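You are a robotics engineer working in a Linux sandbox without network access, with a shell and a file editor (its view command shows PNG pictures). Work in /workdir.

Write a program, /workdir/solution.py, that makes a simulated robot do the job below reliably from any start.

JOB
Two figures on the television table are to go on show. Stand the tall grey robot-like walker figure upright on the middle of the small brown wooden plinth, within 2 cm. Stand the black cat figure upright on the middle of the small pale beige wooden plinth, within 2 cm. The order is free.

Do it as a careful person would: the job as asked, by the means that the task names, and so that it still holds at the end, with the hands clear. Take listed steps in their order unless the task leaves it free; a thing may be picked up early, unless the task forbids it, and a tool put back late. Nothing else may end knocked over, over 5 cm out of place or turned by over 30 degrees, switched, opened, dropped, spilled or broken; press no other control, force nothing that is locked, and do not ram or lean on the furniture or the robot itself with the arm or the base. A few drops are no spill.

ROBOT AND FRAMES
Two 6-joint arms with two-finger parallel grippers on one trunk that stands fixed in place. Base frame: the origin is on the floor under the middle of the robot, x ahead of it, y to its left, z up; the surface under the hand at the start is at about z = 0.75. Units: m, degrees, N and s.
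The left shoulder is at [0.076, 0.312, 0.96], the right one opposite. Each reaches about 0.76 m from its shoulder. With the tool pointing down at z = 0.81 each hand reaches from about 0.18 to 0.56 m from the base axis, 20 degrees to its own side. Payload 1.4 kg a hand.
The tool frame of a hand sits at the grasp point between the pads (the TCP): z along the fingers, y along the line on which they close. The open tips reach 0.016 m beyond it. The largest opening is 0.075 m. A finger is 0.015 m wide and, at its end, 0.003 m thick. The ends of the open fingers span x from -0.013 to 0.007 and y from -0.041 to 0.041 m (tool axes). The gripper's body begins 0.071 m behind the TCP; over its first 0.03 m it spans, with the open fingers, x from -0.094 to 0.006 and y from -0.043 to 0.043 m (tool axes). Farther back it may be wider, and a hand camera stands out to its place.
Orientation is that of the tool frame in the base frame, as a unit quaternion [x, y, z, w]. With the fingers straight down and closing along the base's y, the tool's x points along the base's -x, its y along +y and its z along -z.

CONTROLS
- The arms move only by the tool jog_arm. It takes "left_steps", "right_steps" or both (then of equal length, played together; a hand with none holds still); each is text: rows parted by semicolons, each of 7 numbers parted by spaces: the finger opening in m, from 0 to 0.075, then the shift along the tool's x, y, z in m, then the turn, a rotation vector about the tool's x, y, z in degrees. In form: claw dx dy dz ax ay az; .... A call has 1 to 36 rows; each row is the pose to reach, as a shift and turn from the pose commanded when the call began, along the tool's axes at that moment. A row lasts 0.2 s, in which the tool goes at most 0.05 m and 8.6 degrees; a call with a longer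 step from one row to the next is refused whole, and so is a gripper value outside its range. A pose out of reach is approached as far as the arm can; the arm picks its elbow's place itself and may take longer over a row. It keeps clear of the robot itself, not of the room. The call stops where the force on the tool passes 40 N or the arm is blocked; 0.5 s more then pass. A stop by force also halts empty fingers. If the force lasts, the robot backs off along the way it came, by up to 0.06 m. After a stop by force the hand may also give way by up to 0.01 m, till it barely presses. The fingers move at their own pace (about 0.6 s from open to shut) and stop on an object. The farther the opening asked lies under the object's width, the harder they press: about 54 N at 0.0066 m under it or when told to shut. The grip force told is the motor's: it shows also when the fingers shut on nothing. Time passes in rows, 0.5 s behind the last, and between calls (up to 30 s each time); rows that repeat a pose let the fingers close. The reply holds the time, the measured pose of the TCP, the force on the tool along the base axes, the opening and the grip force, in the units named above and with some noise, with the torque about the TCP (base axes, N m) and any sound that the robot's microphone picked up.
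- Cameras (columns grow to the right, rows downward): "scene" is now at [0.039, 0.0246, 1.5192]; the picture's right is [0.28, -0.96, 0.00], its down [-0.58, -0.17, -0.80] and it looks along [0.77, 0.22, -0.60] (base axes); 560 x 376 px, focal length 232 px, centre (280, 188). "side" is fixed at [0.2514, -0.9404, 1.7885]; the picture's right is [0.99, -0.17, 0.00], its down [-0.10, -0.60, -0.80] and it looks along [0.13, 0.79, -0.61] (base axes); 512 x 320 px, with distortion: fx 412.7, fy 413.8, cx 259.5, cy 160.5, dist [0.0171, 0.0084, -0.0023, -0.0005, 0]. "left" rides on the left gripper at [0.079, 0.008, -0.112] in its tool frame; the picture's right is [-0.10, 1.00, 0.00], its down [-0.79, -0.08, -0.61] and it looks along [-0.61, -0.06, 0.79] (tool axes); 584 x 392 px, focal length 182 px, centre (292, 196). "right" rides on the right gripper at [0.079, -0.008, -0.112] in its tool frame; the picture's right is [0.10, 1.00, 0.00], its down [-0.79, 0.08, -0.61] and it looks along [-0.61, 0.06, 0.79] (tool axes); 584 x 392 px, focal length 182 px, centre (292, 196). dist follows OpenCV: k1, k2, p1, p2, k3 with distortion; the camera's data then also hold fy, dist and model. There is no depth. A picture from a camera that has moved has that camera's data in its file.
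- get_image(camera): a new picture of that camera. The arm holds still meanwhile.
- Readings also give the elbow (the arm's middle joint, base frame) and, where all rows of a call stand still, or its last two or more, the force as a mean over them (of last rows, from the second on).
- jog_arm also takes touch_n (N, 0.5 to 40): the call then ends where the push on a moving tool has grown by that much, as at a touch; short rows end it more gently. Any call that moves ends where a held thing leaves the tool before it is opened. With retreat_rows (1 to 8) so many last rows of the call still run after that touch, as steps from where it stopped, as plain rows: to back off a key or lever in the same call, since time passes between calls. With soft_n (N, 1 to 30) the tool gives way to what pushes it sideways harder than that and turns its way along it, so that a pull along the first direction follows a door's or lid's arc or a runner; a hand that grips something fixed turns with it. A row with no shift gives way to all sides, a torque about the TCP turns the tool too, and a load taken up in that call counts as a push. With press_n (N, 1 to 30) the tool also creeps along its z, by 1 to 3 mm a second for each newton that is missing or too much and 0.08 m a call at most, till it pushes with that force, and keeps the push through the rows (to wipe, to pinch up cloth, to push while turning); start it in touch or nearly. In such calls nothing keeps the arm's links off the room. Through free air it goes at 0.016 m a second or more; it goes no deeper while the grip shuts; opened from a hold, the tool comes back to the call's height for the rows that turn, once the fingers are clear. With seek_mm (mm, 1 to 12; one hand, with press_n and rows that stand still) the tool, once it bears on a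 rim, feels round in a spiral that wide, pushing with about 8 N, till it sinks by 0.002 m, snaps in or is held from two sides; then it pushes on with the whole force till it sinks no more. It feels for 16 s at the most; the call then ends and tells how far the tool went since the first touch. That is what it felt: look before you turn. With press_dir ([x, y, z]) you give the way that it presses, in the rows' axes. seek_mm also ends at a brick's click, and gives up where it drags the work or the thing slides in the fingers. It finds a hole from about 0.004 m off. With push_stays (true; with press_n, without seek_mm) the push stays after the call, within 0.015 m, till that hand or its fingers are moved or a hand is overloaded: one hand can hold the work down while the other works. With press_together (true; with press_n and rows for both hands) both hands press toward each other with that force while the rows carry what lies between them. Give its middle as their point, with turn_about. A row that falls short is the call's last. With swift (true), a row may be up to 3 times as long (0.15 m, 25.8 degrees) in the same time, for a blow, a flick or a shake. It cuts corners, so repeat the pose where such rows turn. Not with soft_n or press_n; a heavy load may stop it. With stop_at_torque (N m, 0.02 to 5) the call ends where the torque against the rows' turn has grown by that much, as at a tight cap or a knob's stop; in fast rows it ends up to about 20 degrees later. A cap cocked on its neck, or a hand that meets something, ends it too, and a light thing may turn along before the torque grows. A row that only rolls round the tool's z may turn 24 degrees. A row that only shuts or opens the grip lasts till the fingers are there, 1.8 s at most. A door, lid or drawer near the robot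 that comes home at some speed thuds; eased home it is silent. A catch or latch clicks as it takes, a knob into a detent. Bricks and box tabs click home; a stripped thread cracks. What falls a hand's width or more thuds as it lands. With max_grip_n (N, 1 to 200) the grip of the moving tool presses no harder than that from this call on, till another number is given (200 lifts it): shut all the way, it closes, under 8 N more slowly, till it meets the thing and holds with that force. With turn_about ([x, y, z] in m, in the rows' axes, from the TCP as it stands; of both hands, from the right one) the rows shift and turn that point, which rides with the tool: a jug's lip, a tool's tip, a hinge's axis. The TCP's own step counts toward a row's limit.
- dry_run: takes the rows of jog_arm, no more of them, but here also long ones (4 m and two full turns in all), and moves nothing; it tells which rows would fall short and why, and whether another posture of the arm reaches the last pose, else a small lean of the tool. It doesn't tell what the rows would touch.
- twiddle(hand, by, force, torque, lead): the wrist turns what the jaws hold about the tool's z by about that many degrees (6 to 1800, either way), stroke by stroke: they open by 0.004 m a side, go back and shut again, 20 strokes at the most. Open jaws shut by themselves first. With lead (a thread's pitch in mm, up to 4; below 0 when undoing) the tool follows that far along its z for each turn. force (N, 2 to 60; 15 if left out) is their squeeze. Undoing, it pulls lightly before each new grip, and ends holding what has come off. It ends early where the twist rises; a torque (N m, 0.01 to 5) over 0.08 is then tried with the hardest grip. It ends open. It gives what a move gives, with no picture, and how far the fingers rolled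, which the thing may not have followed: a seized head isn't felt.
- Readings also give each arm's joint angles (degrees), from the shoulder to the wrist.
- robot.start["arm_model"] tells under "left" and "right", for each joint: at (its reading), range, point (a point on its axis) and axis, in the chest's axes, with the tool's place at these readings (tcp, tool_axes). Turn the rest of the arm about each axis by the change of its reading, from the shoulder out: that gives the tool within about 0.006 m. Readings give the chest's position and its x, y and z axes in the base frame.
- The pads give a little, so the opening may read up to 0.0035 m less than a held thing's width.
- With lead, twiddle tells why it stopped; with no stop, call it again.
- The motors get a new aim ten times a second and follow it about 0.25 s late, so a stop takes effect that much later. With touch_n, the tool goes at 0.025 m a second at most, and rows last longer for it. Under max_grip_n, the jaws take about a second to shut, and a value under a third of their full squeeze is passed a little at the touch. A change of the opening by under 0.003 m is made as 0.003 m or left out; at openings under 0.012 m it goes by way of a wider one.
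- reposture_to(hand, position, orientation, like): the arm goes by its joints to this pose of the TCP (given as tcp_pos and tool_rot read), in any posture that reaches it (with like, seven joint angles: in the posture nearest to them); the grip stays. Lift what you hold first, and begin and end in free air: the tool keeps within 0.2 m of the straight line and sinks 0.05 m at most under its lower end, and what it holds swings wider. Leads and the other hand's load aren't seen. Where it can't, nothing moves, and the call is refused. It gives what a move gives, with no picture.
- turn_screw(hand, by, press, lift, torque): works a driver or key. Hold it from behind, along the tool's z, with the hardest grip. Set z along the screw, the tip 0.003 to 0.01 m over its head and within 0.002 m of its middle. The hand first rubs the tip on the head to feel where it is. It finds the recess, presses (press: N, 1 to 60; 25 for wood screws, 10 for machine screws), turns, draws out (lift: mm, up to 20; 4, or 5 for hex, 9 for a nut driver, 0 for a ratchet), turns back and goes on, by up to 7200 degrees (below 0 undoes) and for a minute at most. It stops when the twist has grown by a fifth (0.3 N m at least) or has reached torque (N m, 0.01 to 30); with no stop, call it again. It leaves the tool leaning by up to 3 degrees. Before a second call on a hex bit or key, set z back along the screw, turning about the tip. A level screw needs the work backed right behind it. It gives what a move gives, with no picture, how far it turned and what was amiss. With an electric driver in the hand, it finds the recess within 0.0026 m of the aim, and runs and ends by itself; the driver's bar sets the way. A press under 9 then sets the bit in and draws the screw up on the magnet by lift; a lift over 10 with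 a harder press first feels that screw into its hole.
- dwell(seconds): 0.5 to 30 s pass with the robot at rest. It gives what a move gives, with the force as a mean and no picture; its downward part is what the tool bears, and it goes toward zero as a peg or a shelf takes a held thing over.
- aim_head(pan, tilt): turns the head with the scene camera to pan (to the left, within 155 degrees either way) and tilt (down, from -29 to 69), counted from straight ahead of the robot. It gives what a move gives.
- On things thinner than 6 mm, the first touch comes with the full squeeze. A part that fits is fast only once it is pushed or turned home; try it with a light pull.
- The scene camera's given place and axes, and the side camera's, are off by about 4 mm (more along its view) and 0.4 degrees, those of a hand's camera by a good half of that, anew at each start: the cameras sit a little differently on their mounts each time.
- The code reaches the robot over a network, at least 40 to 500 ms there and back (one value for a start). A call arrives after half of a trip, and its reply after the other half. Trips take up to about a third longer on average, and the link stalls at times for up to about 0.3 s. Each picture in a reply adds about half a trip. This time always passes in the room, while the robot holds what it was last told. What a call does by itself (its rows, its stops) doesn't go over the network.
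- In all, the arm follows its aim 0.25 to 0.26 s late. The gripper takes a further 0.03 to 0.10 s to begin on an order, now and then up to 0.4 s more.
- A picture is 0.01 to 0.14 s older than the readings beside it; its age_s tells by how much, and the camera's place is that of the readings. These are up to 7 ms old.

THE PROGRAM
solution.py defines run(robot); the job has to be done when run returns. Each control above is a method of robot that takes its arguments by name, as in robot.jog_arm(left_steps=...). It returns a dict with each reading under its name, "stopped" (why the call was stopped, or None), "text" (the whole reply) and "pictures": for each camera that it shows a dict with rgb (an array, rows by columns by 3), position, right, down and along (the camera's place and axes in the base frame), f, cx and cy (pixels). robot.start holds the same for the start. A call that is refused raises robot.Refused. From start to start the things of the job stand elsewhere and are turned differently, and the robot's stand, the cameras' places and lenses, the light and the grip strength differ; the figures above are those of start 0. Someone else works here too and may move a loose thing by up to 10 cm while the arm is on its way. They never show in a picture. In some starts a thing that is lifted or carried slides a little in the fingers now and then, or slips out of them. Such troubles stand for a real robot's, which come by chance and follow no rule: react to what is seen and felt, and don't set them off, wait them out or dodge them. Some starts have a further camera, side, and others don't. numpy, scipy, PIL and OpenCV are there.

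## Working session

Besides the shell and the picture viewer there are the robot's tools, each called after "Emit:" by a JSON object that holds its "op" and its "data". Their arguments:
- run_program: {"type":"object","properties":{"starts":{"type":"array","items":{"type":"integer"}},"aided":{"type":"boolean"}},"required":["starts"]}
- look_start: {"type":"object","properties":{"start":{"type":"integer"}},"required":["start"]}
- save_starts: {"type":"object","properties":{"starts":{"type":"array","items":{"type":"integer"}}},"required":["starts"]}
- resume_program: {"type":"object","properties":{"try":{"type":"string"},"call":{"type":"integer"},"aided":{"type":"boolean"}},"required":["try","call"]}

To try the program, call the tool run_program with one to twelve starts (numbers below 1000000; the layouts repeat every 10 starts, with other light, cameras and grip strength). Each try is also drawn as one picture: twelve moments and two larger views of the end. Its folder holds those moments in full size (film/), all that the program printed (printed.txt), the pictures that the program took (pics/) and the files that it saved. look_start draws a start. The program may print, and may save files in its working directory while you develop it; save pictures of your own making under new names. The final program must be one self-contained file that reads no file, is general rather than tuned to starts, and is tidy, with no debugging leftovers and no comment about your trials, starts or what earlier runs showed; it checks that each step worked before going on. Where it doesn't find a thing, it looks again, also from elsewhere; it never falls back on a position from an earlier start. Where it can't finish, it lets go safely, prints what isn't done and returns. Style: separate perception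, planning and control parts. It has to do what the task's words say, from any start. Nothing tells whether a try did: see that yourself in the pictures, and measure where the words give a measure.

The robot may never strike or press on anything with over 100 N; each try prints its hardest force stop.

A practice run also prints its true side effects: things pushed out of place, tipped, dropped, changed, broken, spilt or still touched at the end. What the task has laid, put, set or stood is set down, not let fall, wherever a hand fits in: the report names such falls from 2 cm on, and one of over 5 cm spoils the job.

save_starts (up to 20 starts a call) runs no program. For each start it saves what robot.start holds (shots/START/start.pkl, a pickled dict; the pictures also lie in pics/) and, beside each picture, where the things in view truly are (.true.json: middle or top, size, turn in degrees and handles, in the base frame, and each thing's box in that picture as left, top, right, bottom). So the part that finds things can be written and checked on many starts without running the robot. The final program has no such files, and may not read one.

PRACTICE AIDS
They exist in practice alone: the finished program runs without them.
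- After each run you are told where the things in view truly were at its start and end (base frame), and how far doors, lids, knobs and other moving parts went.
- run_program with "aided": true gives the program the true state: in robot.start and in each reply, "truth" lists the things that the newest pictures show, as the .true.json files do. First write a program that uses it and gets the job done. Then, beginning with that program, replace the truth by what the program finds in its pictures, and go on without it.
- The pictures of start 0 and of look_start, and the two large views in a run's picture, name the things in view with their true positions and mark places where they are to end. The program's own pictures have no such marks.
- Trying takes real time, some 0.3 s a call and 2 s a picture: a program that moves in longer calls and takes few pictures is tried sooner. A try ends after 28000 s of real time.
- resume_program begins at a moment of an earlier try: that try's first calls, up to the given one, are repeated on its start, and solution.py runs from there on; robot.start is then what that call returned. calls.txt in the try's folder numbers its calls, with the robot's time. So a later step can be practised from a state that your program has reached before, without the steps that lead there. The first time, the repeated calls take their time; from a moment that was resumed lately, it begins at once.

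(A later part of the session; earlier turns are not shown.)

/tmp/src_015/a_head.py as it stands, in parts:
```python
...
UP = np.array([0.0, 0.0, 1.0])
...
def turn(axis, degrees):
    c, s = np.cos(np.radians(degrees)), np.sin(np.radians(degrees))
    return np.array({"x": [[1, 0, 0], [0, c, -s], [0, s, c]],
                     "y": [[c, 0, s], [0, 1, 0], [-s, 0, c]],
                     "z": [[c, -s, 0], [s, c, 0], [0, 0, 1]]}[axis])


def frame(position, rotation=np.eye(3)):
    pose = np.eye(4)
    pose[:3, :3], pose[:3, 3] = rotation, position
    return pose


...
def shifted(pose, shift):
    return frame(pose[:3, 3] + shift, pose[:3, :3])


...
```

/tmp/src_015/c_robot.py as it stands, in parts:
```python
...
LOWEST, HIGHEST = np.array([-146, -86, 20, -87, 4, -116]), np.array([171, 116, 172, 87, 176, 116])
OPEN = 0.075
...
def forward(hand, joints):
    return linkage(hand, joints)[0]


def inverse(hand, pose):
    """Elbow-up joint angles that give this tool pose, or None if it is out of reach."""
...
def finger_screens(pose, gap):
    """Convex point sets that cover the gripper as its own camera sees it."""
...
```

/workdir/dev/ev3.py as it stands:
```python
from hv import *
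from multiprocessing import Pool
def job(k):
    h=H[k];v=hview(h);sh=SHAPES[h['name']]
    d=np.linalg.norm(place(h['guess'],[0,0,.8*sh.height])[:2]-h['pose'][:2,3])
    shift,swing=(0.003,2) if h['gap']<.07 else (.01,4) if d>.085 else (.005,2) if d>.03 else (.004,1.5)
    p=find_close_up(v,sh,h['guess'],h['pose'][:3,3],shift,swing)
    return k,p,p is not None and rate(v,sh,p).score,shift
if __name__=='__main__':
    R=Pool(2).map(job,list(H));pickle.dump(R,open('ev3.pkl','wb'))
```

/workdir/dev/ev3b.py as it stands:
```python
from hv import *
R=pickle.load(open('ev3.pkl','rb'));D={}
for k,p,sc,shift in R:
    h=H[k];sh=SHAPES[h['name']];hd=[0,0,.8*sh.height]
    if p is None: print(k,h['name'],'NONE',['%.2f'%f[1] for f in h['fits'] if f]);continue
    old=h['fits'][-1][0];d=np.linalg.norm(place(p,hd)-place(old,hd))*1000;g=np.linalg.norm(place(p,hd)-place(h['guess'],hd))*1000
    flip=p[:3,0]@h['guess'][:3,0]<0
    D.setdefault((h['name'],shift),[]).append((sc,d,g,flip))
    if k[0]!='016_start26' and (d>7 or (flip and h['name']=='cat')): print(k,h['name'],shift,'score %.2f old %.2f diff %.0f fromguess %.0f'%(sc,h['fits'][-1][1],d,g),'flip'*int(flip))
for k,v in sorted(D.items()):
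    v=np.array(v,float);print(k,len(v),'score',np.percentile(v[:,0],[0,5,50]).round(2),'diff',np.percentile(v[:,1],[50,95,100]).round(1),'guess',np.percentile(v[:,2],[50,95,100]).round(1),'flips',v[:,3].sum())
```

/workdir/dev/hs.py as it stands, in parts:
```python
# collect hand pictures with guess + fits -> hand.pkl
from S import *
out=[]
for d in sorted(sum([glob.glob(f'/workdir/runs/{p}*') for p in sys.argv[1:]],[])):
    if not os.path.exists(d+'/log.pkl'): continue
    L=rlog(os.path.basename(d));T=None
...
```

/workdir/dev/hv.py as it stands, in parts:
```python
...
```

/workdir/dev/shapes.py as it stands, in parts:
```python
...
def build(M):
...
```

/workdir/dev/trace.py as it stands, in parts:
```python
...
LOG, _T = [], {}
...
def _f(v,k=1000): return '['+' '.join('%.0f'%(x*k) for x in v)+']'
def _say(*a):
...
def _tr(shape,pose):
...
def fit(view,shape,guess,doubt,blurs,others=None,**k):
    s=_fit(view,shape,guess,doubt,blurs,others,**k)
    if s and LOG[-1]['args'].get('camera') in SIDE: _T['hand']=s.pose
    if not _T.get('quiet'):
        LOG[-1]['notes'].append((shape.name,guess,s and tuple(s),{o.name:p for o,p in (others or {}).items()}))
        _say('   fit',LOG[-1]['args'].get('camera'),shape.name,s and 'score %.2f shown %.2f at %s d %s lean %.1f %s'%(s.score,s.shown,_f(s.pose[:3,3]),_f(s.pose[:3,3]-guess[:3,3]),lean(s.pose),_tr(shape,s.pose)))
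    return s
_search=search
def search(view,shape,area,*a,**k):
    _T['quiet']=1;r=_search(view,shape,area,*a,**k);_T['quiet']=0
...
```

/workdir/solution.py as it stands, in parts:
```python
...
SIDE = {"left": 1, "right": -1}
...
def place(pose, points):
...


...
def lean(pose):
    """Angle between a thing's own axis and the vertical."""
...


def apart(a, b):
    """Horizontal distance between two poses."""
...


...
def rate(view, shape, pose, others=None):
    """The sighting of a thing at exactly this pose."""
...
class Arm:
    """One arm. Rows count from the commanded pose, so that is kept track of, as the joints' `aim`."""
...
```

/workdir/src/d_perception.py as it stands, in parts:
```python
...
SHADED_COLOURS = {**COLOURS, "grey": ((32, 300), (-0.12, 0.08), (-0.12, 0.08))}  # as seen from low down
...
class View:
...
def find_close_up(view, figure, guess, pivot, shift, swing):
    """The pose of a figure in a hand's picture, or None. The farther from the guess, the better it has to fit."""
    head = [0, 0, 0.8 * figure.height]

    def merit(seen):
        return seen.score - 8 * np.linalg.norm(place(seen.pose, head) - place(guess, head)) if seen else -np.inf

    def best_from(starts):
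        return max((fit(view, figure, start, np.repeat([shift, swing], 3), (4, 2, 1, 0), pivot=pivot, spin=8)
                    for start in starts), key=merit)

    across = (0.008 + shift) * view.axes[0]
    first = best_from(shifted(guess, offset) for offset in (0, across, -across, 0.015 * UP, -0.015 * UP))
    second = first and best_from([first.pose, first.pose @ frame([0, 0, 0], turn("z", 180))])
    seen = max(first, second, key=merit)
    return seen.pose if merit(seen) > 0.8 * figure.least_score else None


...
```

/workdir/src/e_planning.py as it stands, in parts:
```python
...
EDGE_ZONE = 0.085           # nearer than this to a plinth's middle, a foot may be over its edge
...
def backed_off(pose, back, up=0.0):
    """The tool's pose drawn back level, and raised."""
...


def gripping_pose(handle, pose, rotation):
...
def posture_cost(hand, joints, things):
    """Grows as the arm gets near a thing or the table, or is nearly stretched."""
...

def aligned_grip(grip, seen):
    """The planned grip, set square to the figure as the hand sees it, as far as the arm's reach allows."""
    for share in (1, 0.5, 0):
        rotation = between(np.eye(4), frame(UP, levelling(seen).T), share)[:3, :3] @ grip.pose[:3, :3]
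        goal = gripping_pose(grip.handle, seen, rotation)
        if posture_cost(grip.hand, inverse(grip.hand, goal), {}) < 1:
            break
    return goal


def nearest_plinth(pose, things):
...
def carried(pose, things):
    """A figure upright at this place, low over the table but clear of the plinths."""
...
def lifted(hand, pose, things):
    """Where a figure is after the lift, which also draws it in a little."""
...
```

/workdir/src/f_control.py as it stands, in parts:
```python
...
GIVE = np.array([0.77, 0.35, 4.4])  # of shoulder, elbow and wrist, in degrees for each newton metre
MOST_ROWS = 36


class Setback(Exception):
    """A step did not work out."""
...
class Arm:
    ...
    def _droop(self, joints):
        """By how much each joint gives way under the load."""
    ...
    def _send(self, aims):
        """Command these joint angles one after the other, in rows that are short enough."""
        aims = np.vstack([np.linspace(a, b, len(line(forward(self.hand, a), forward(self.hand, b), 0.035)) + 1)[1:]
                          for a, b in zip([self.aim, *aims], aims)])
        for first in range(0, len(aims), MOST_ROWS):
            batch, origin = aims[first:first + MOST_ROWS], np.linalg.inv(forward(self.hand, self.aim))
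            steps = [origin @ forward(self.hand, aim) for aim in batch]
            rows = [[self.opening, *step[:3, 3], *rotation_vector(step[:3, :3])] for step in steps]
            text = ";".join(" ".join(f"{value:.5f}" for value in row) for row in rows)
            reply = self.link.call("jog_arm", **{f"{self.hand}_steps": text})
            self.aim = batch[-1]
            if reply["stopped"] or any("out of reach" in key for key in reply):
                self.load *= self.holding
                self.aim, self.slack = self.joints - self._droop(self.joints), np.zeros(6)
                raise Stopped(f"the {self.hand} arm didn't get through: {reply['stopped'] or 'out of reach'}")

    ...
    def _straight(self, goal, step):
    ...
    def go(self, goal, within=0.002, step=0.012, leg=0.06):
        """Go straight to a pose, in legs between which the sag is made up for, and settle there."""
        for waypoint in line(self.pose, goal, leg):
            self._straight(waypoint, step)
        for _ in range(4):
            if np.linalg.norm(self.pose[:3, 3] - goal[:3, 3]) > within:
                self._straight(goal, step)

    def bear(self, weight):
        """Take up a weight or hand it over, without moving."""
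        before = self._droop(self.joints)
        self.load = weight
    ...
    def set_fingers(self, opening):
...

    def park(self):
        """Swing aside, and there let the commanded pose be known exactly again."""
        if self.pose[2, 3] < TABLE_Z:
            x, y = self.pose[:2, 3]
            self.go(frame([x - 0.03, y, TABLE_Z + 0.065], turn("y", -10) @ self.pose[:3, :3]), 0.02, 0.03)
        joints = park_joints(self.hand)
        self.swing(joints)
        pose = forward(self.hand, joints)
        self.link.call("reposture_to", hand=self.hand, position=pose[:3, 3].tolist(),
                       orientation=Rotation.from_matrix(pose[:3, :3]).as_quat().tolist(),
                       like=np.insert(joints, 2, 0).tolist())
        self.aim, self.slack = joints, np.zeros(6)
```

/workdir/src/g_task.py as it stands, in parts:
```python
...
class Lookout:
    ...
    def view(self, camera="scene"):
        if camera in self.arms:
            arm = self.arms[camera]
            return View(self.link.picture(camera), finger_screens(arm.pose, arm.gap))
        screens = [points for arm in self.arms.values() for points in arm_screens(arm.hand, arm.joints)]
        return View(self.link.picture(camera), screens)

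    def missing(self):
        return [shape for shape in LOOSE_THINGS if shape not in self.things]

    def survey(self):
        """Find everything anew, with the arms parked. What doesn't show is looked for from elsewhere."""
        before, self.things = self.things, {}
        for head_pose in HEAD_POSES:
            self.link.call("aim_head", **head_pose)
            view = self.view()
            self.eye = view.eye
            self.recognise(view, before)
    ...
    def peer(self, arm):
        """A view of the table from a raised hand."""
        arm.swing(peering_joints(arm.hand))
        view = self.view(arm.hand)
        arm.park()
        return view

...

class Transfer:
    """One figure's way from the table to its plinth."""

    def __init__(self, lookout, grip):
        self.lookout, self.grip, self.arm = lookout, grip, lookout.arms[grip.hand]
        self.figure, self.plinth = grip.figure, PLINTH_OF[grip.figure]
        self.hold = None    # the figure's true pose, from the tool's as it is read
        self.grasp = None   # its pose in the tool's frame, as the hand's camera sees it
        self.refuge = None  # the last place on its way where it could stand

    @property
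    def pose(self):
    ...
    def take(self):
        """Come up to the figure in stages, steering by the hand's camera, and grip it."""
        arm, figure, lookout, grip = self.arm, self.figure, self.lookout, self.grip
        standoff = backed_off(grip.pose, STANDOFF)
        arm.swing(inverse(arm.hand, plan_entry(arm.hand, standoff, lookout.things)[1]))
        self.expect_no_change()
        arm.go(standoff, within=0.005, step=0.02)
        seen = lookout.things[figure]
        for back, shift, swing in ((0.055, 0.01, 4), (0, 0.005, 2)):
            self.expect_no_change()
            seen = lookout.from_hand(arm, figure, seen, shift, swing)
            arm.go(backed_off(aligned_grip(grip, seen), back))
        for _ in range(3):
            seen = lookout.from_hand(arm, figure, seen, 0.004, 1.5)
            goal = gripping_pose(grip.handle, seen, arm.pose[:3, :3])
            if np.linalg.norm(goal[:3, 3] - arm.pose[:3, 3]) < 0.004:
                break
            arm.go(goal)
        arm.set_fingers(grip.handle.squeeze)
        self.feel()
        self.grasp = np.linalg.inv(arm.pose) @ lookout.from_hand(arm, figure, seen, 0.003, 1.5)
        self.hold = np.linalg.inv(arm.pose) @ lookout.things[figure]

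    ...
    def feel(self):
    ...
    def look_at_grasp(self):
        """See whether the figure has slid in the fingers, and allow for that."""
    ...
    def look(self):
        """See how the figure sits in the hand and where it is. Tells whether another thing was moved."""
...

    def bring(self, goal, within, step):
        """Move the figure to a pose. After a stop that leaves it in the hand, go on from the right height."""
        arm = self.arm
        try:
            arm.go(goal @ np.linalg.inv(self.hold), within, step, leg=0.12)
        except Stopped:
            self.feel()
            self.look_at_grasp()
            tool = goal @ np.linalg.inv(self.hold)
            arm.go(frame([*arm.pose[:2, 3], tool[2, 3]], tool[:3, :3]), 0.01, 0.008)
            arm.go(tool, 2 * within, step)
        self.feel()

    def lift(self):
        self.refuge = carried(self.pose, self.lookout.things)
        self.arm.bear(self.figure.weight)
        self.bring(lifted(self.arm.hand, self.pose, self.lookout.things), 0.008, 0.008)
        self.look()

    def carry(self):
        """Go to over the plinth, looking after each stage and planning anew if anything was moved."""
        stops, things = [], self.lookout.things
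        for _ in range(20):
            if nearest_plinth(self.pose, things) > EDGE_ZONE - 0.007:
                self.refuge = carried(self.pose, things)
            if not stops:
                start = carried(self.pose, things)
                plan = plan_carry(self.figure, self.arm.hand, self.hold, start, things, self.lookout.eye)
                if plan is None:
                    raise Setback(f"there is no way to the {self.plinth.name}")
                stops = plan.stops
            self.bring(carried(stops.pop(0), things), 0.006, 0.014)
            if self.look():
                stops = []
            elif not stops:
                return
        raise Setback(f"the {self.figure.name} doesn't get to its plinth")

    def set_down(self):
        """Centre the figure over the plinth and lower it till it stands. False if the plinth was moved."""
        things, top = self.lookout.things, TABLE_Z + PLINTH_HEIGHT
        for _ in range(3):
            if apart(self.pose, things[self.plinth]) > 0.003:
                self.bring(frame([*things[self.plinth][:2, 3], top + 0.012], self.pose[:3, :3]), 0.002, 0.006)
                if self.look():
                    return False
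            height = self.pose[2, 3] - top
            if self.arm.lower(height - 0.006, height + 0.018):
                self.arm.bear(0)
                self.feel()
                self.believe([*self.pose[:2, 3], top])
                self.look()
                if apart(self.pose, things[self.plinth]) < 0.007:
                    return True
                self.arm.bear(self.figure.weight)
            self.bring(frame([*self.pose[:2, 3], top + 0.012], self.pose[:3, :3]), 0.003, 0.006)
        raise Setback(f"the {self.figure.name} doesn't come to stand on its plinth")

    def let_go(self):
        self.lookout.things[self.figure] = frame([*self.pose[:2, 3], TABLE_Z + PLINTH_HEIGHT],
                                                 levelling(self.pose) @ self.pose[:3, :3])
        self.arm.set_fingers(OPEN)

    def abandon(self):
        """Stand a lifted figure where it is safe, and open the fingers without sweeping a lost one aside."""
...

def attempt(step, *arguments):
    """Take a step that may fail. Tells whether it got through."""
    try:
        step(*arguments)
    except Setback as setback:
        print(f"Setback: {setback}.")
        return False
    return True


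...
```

View /workdir/v/h6.png

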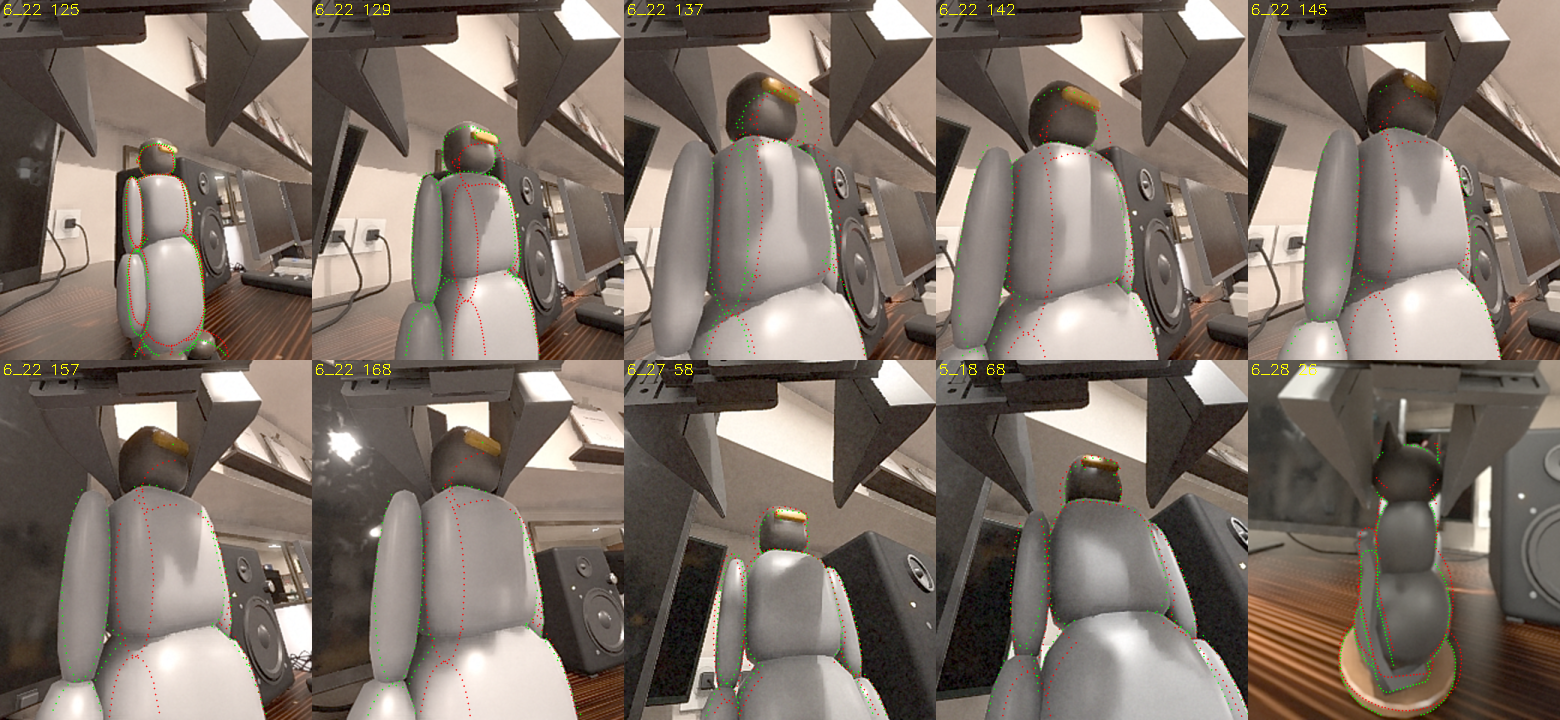

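```bash
cd /workdir; python3 - <<'E'
p='src/d_perception.py';s=open(p).read()
a=s.index('    across = (0.008');b=s.index('    return seen.pose if merit')
s=s[:a]+'''    offsets = [k * 0.012 * view.axes[0] for k in range(-2, 3)] + [0.015 * UP, -0.015 * UP]
    seen = best_from(shifted(guess, offset) for offset in offsets)
    if seen:
        seen = max(seen, best_from(seen.pose @ frame([0, 0, 0], turn("z", yaw)) for yaw in (0, 12, -12)), key=merit)
'''+s[b:]
open(p,'w').write(s)

p='src/g_task.py';s=open(p).read()
s=s.replace('finger_screens(arm.pose, arm.gap))','finger_screens(arm.pose, arm.gap), SHADED_COLOURS)')
a=s.index('        view = self.view(arm.hand)\n        for scale');b=s.index('class Transfer')
s=s[:a]+'''        pose = find_close_up(self.view(arm.hand), figure, guess, arm.pose[:3, 3], shift, swing)
        if pose is None:
            raise Setback(f"the {arm.hand} hand doesn't see the {figure.name}")
        return pose


'''+s[b:]
open(p,'w').write(s)
E
cd dev; time python3 ev3.py; python3 ev3b.py | grep -v "start1',\|start22"
```

```text
('015_start10', 15) cat 0.01 score 1.39 old 1.31 diff 14 fromguess 15 
('015_start15', 82) walker 0.003 score 1.83 old 1.60 diff 8 fromguess 9 
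('015_start16', 15) walker 0.01 score 1.70 old 1.36 diff 12 fromguess 8 
('015_start18', 68) walker 0.004 score 1.99 old 1.42 diff 8 fromguess 12 
('015_start18', 103) walker 0.003 score 1.97 old 1.41 diff 8 fromguess 12 
('016_start12', 61) walker 0.01 score 2.11 old 1.89 diff 10 fromguess 21 
('016_start21', 95) walker 0.003 score 1.84 old 1.47 diff 8 fromguess 7 
('016_start25', 64) walker 0.003 score 2.07 old 1.58 diff 8 fromguess 6 
('016_start26', 80) walker NONE ['1.02']
('016_start26', 84) walker NONE ['0.66', '1.46']
('016_start27', 58) walker 0.005 score 1.93 old 1.51 diff 8 fromguess 6 
('016_start27', 60) walker 0.004 score 1.95 old 1.34 diff 9 fromguess 9 
('016_start27', 62) walker 0.003 score 2.00 old 1.59 diff 9 fromguess 10 
('016_start28', 26) cat 0.003 score 1.84 old 1.25 diff 10 fromguess 24 
('cat', 0.003) 130 score [1.19 1.34 1.55] diff [ 1.1  5.1 10.2] guess [ 2.2  6.1 24.5] flips 0.0
('cat', 0.004) 42 score [1.28 1.29 1.55] diff [0.6 3.3 3.8] guess [ 3.   6.8 12.8] flips 0.0
('cat', 0.005) 26 score [1.09 1.22 1.42] diff [0.8 2.8 3.7] guess [ 2.9  8.9 11.6] flips 0.0
('cat', 0.01) 26 score [1.19 1.21 1.39] diff [ 0.7  4.5 14.4] guess [12.4 25.1 26.8] flips 0.0
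('walker', 0.003) 210 score [1.49 1.76 2.06] diff [ 2.2  7.3 28. ] guess [ 2.9  8.8 27.6] flips 0.0
('walker', 0.004) 56 score [1.24 1.43 1.98] diff [ 1.9 53.7 60.1] guess [ 4.1 13.5 25.3] flips 0.0
('walker', 0.005) 59 score [1.52 1.62 1.97] diff [ 2.8 74.5 80. ] guess [ 4.4 16.4 36.6] flips 0.0
('walker', 0.01) 60 score [1.69 1.73 2.02] diff [ 2.2 18.7 39. ] guess [20.3 22.6 29.7] flips 0.0
real	3m42.305s
user	7m14.889s
sys	0m4.090s
```

```bash
cd /workdir; python3 - <<'E'
p='src/f_control.py';s=open(p).read()
s=s.replace('''MOST_ROWS = 36
''','''MOST_LAG = 0.055                    # an arm that creeps along farther behind its command counts as blocked
MOST_ROWS = 36
''')
s=s.replace('''                self.load *= self.holding
                self.aim, self.slack = self.joints - self._droop(self.joints), np.zeros(6)
''','''                self.aim, self.slack, self.load = self.joints, np.zeros(6), 0
''')
s=s.replace('''        for _ in range(4):
            if np.linalg.norm(self.pose[:3, 3] - goal[:3, 3]) > within:
                self._straight(goal, step)
''','''        for _ in range(4):
            error = goal[:3, 3] - self.pose[:3, 3]
            lag = forward(self.hand, self.aim)[:3, 3] - self.pose[:3, 3]
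            if np.linalg.norm(error) < within or np.linalg.norm(lag + error) > MOST_LAG:
                break
            self._straight(goal, step)
''')
s=s.replace('''    def park(self):''','''    def release(self):
        """Open the fingers, and rise again if the hand sinks once nothing props it up."""
        pose, self.load = self.pose, 0
        self.set_fingers(OPEN)
        if self.pose[2, 3] < pose[2, 3] - 0.005:
            self.go(shifted(pose, 0.004 * UP), within=0.005)

    def park(self):''')
open(p,'w').write(s)

p='src/e_planning.py';s=open(p).read()
s=s.replace('''def aligned_grip(grip, seen):''','''def within_reach(hand, goal):
    """A gripping pose, drawn back towards the finger tips if the arm would be stretched."""
    for back in (0, 0.003, 0.006, 0.009, 0.012):
        joints = inverse(hand, backed_off(goal, back))
        if joints is not None and joints[2] > LOWEST[2] + 17:
            break
    return backed_off(goal, back)


def aligned_grip(grip, seen):''')
s=s.replace('''        if posture_cost(grip.hand, inverse(grip.hand, goal), {}) < 1:
            break
    return goal
''','''        if posture_cost(grip.hand, inverse(grip.hand, goal), {}) < 1:
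            break
    return within_reach(grip.hand, goal)
''')
open(p,'w').write(s)

p='src/g_task.py';s=open(p).read()
s=s.replace('''goal = gripping_pose(grip.handle, seen, arm.pose[:3, :3])''','''goal = within_reach(arm.hand, gripping_pose(grip.handle, seen, arm.pose[:3, :3]))''')
s=s.replace('''        self.refuge = None  # the last place on its way where it could stand
''','''        self.refuge = None  # the last place on its way where it could stand
        self.aloft = False
''')
a=s.index('    def bring(self');b=s.index('    def carry(self')
s=s[:a]+'''    def take_weight(self, aloft):
        self.aloft = aloft
        self.arm.bear(self.figure.weight if aloft else 0)

    def bring(self, goal, within, step):
        """Move the figure to a pose. A stop lets it sag; if it is still in the hand, take it up and go on."""
        try:
            self.arm.go(goal @ np.linalg.inv(self.hold), within, step, leg=0.12)
        except Stopped:
            self.feel()
            self.look_at_grasp()
            self.take_weight(True)
            self.arm.go(goal @ np.linalg.inv(self.hold), 2 * within, step, leg=0.12)
        self.feel()

    def lift(self):
        self.refuge = carried(self.pose, self.lookout.things)
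        self.take_weight(True)
        self.bring(lifted(self.arm.hand, self.pose, self.lookout.things), 0.008, 0.008)
        self.look()

'''+s[b:]
s=s.replace('''                self.arm.bear(0)
''','''                self.take_weight(False)
''').replace('''                self.arm.bear(self.figure.weight)
            self.bring''','''                self.take_weight(True)
            self.bring''')
s=s.replace('''        self.arm.set_fingers(OPEN)

    def abandon''','''        self.arm.release()

    def abandon''')
a=s.index('        arm = self.arm\n        if arm.holding and arm.load');b=s.index('def attempt')
s=s[:a]+'''        arm = self.arm
        if self.aloft and arm.holding:
            if nearest_plinth(self.pose, self.lookout.things) < EDGE_ZONE - 0.015:
                attempt(self.take_weight, True)
                attempt(self.bring, self.refuge, 0.006, 0.014)
            attempt(arm.lower, 0, 0.08) or attempt(arm.lower, 0, 0.04)
            attempt(self.take_weight, False)
        elif self.aloft:
            attempt(self.take_weight, False)
            attempt(arm.go, backed_off(arm.pose, 0.01, 0.03), 0.01)
        if arm.opening < OPEN:
            attempt(arm.release)


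'''+s[b:]
open(p,'w').write(s)
E
sed -n '/def look_at_grasp/,$p' src/g_task.py | head -130
```

```text
    def look_at_grasp(self):
        """See whether the figure has slid in the fingers, and allow for that."""
        arm, point = self.arm, self.grip.handle.point
        grasp = np.linalg.inv(arm.pose) @ self.lookout.from_hand(arm, self.figure, arm.pose @ self.grasp, 0.003, 2)
        slide = np.linalg.norm(place(grasp, point) - place(self.grasp, point))
        if slide > 0.006 or grasp[:3, 2] @ self.grasp[:3, 2] < np.cos(np.radians(6)):
            self.hold, self.grasp = self.hold @ np.linalg.inv(self.grasp) @ grasp, grasp

    def look(self):
        """See how the figure sits in the hand and where it is. Tells whether another thing was moved."""
        figure, lookout = self.figure, self.lookout
        self.look_at_grasp()
        view = lookout.view()
        seen = fit(view, figure, self.pose, [0.005, 0.005, 0, 1.5, 1.5, 0], (1, 0), lookout.things, spin=5)
        if seen and seen.score > 0.7 * figure.least_score and seen.shown > 0.12:
            self.believe(seen.pose[:3, 3])
        lookout.things[figure] = self.pose
        return lookout.check(view, [shape for shape in lookout.loose() if shape is not figure], (self.plinth,))

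    def take_weight(self, aloft):
        self.aloft = aloft
        self.arm.bear(self.figure.weight if aloft else 0)

    def bring(self, goal, within, step):
        """Move the figure to a pose. A stop lets it sag; if it is still in the hand, take it up and go on."""
        try:
            self.arm.go(goal @ np.linalg.inv(self.hold), within, step, leg=0.12)
        except Stopped:
            self.feel()
            self.look_at_grasp()
            self.take_weight(True)
            self.arm.go(goal @ np.linalg.inv(self.hold), 2 * within, step, leg=0.12)
        self.feel()

    def lift(self):
        self.refuge = carried(self.pose, self.lookout.things)
        self.take_weight(True)
        self.bring(lifted(self.arm.hand, self.pose, self.lookout.things), 0.008, 0.008)
        self.look()

    def carry(self):
        """Go to over the plinth, looking after each stage and planning anew if anything was moved."""
        stops, things = [], self.lookout.things
        for _ in range(20):
            if nearest_plinth(self.pose, things) > EDGE_ZONE - 0.007:
                self.refuge = carried(self.pose, things)
            if not stops:
                start = carried(self.pose, things)
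                plan = plan_carry(self.figure, self.arm.hand, self.hold, start, things, self.lookout.eye)
                if plan is None:
                    raise Setback(f"there is no way to the {self.plinth.name}")
                stops = plan.stops
            self.bring(carried(stops.pop(0), things), 0.006, 0.014)
            if self.look():
                stops = []
            elif not stops:
                return
        raise Setback(f"the {self.figure.name} doesn't get to its plinth")

    def set_down(self):
        """Centre the figure over the plinth and lower it till it stands. False if the plinth was moved."""
        things, top = self.lookout.things, TABLE_Z + PLINTH_HEIGHT
        for _ in range(3):
            if apart(self.pose, things[self.plinth]) > 0.003:
                self.bring(frame([*things[self.plinth][:2, 3], top + 0.012], self.pose[:3, :3]), 0.002, 0.006)
                if self.look():
                    return False
            height = self.pose[2, 3] - top
            if self.arm.lower(height - 0.006, height + 0.018):
                self.take_weight(False)
                self.feel()
                self.believe([*self.pose[:2, 3], top])
                self.look()
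                if apart(self.pose, things[self.plinth]) < 0.007:
                    return True
                self.take_weight(True)
            self.bring(frame([*self.pose[:2, 3], top + 0.012], self.pose[:3, :3]), 0.003, 0.006)
        raise Setback(f"the {self.figure.name} doesn't come to stand on its plinth")

    def let_go(self):
        self.lookout.things[self.figure] = frame([*self.pose[:2, 3], TABLE_Z + PLINTH_HEIGHT],
                                                 levelling(self.pose) @ self.pose[:3, :3])
        self.arm.release()

    def abandon(self):
        """Stand a lifted figure where it is safe, and open the fingers without sweeping a lost one aside."""
        arm = self.arm
        if self.aloft and arm.holding:
            if nearest_plinth(self.pose, self.lookout.things) < EDGE_ZONE - 0.015:
                attempt(self.take_weight, True)
                attempt(self.bring, self.refuge, 0.006, 0.014)
            attempt(arm.lower, 0, 0.08) or attempt(arm.lower, 0, 0.04)
            attempt(self.take_weight, False)
        elif self.aloft:
            attempt(self.take_weight, False)
            attempt(arm.go, backed_off(arm.pose, 0.01, 0.03), 0.01)
        if arm.opening < OPEN:
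            attempt(arm.release)


def attempt(step, *arguments):
    """Take a step that may fail. Tells whether it got through."""
    try:
        step(*arguments)
    except Setback as setback:
        print(f"Setback: {setback}.")
        return False
    return True


def withdraw(arm, things):
    """Draw the open hand away from whatever is between its fingers, and park it."""
    if not arm.parked:
        for pose in plan_exit(arm.hand, arm.pose, things):
            arm.go(pose, within=0.01, step=0.02)
        arm.park()


def run(robot):
    link = Link(robot)
    arms = {hand: Arm(link, hand) for hand in SIDE}
    lookout, failed = Lookout(link, arms), []
    for arm in arms.values():
        attempt(arm.park) or attempt(arm.park)
    attempt(lookout.survey)
    for _ in range(ROUNDS):
        figures = [figure for figure in unfinished(lookout.things)
                   if figure in lookout.things and PLINTH_OF[figure] in lookout.things]
        grip = plan_next(figures, lookout.things, lookout.eye, failed)
        if grip is None:
```

```bash
cd /workdir; python3 - <<'E'
p='src/g_task.py';s=open(p).read()
s=s.replace('''            if nearest_plinth(self.pose, things) > EDGE_ZONE - 0.007:
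                self.refuge = carried(self.pose, things)
            if not stops:''','''            if not stops:''')
s=s.replace('''        figure, lookout = self.figure, self.lookout
        self.look_at_grasp()
''','''        figure, lookout = self.figure, self.lookout
        if nearest_plinth(self.pose, lookout.things) > EDGE_ZONE - 0.01:
            self.refuge = carried(self.pose, lookout.things)
        self.look_at_grasp()
''')
s=s.replace('''            if nearest_plinth(self.pose, self.lookout.things) < EDGE_ZONE - 0.015:
''','''            if apart(self.pose, self.refuge) > 0.03:
''')
open(p,'w').write(s)
p='dev/trace.py';s=open(p).read()
s=s.replace('''_search=search
''','''_fcu=find_close_up
def find_close_up(view,shape,guess,*a):
    _T['quiet']=1;p=_fcu(view,shape,guess,*a);_T['quiet']=0
    s=p is not None and rate(view,shape,p);hd=[0,0,.8*shape.height]
    LOG[-1]['notes'].append((shape.name,guess,s and tuple(s),{}))
    if s: _T['hand']=p
    _say('   hand',shape.name,s and 'score %.2f d %s lean %.1f %s'%(s.score,_f(place(p,hd)-place(guess,hd)),lean(p),_tr(shape,p)))
    return p
_search=search
''').replace("    if s and LOG[-1]['args'].get('camera') in SIDE: _T['hand']=s.pose\n","")
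open(p,'w').write(s)
E
cat > dev/build.sh <<'E'
cd /workdir; cat src/*.py > solution.py; [ "$1" = dev ] && cat dev/trace.py >> solution.py; [ -n "$2" ] && cat dev/$2 >> solution.py; python3 -c "import solution" && rm -rf __pycache__
E
sh dev/build.sh dev
```

```text
(no output)
```

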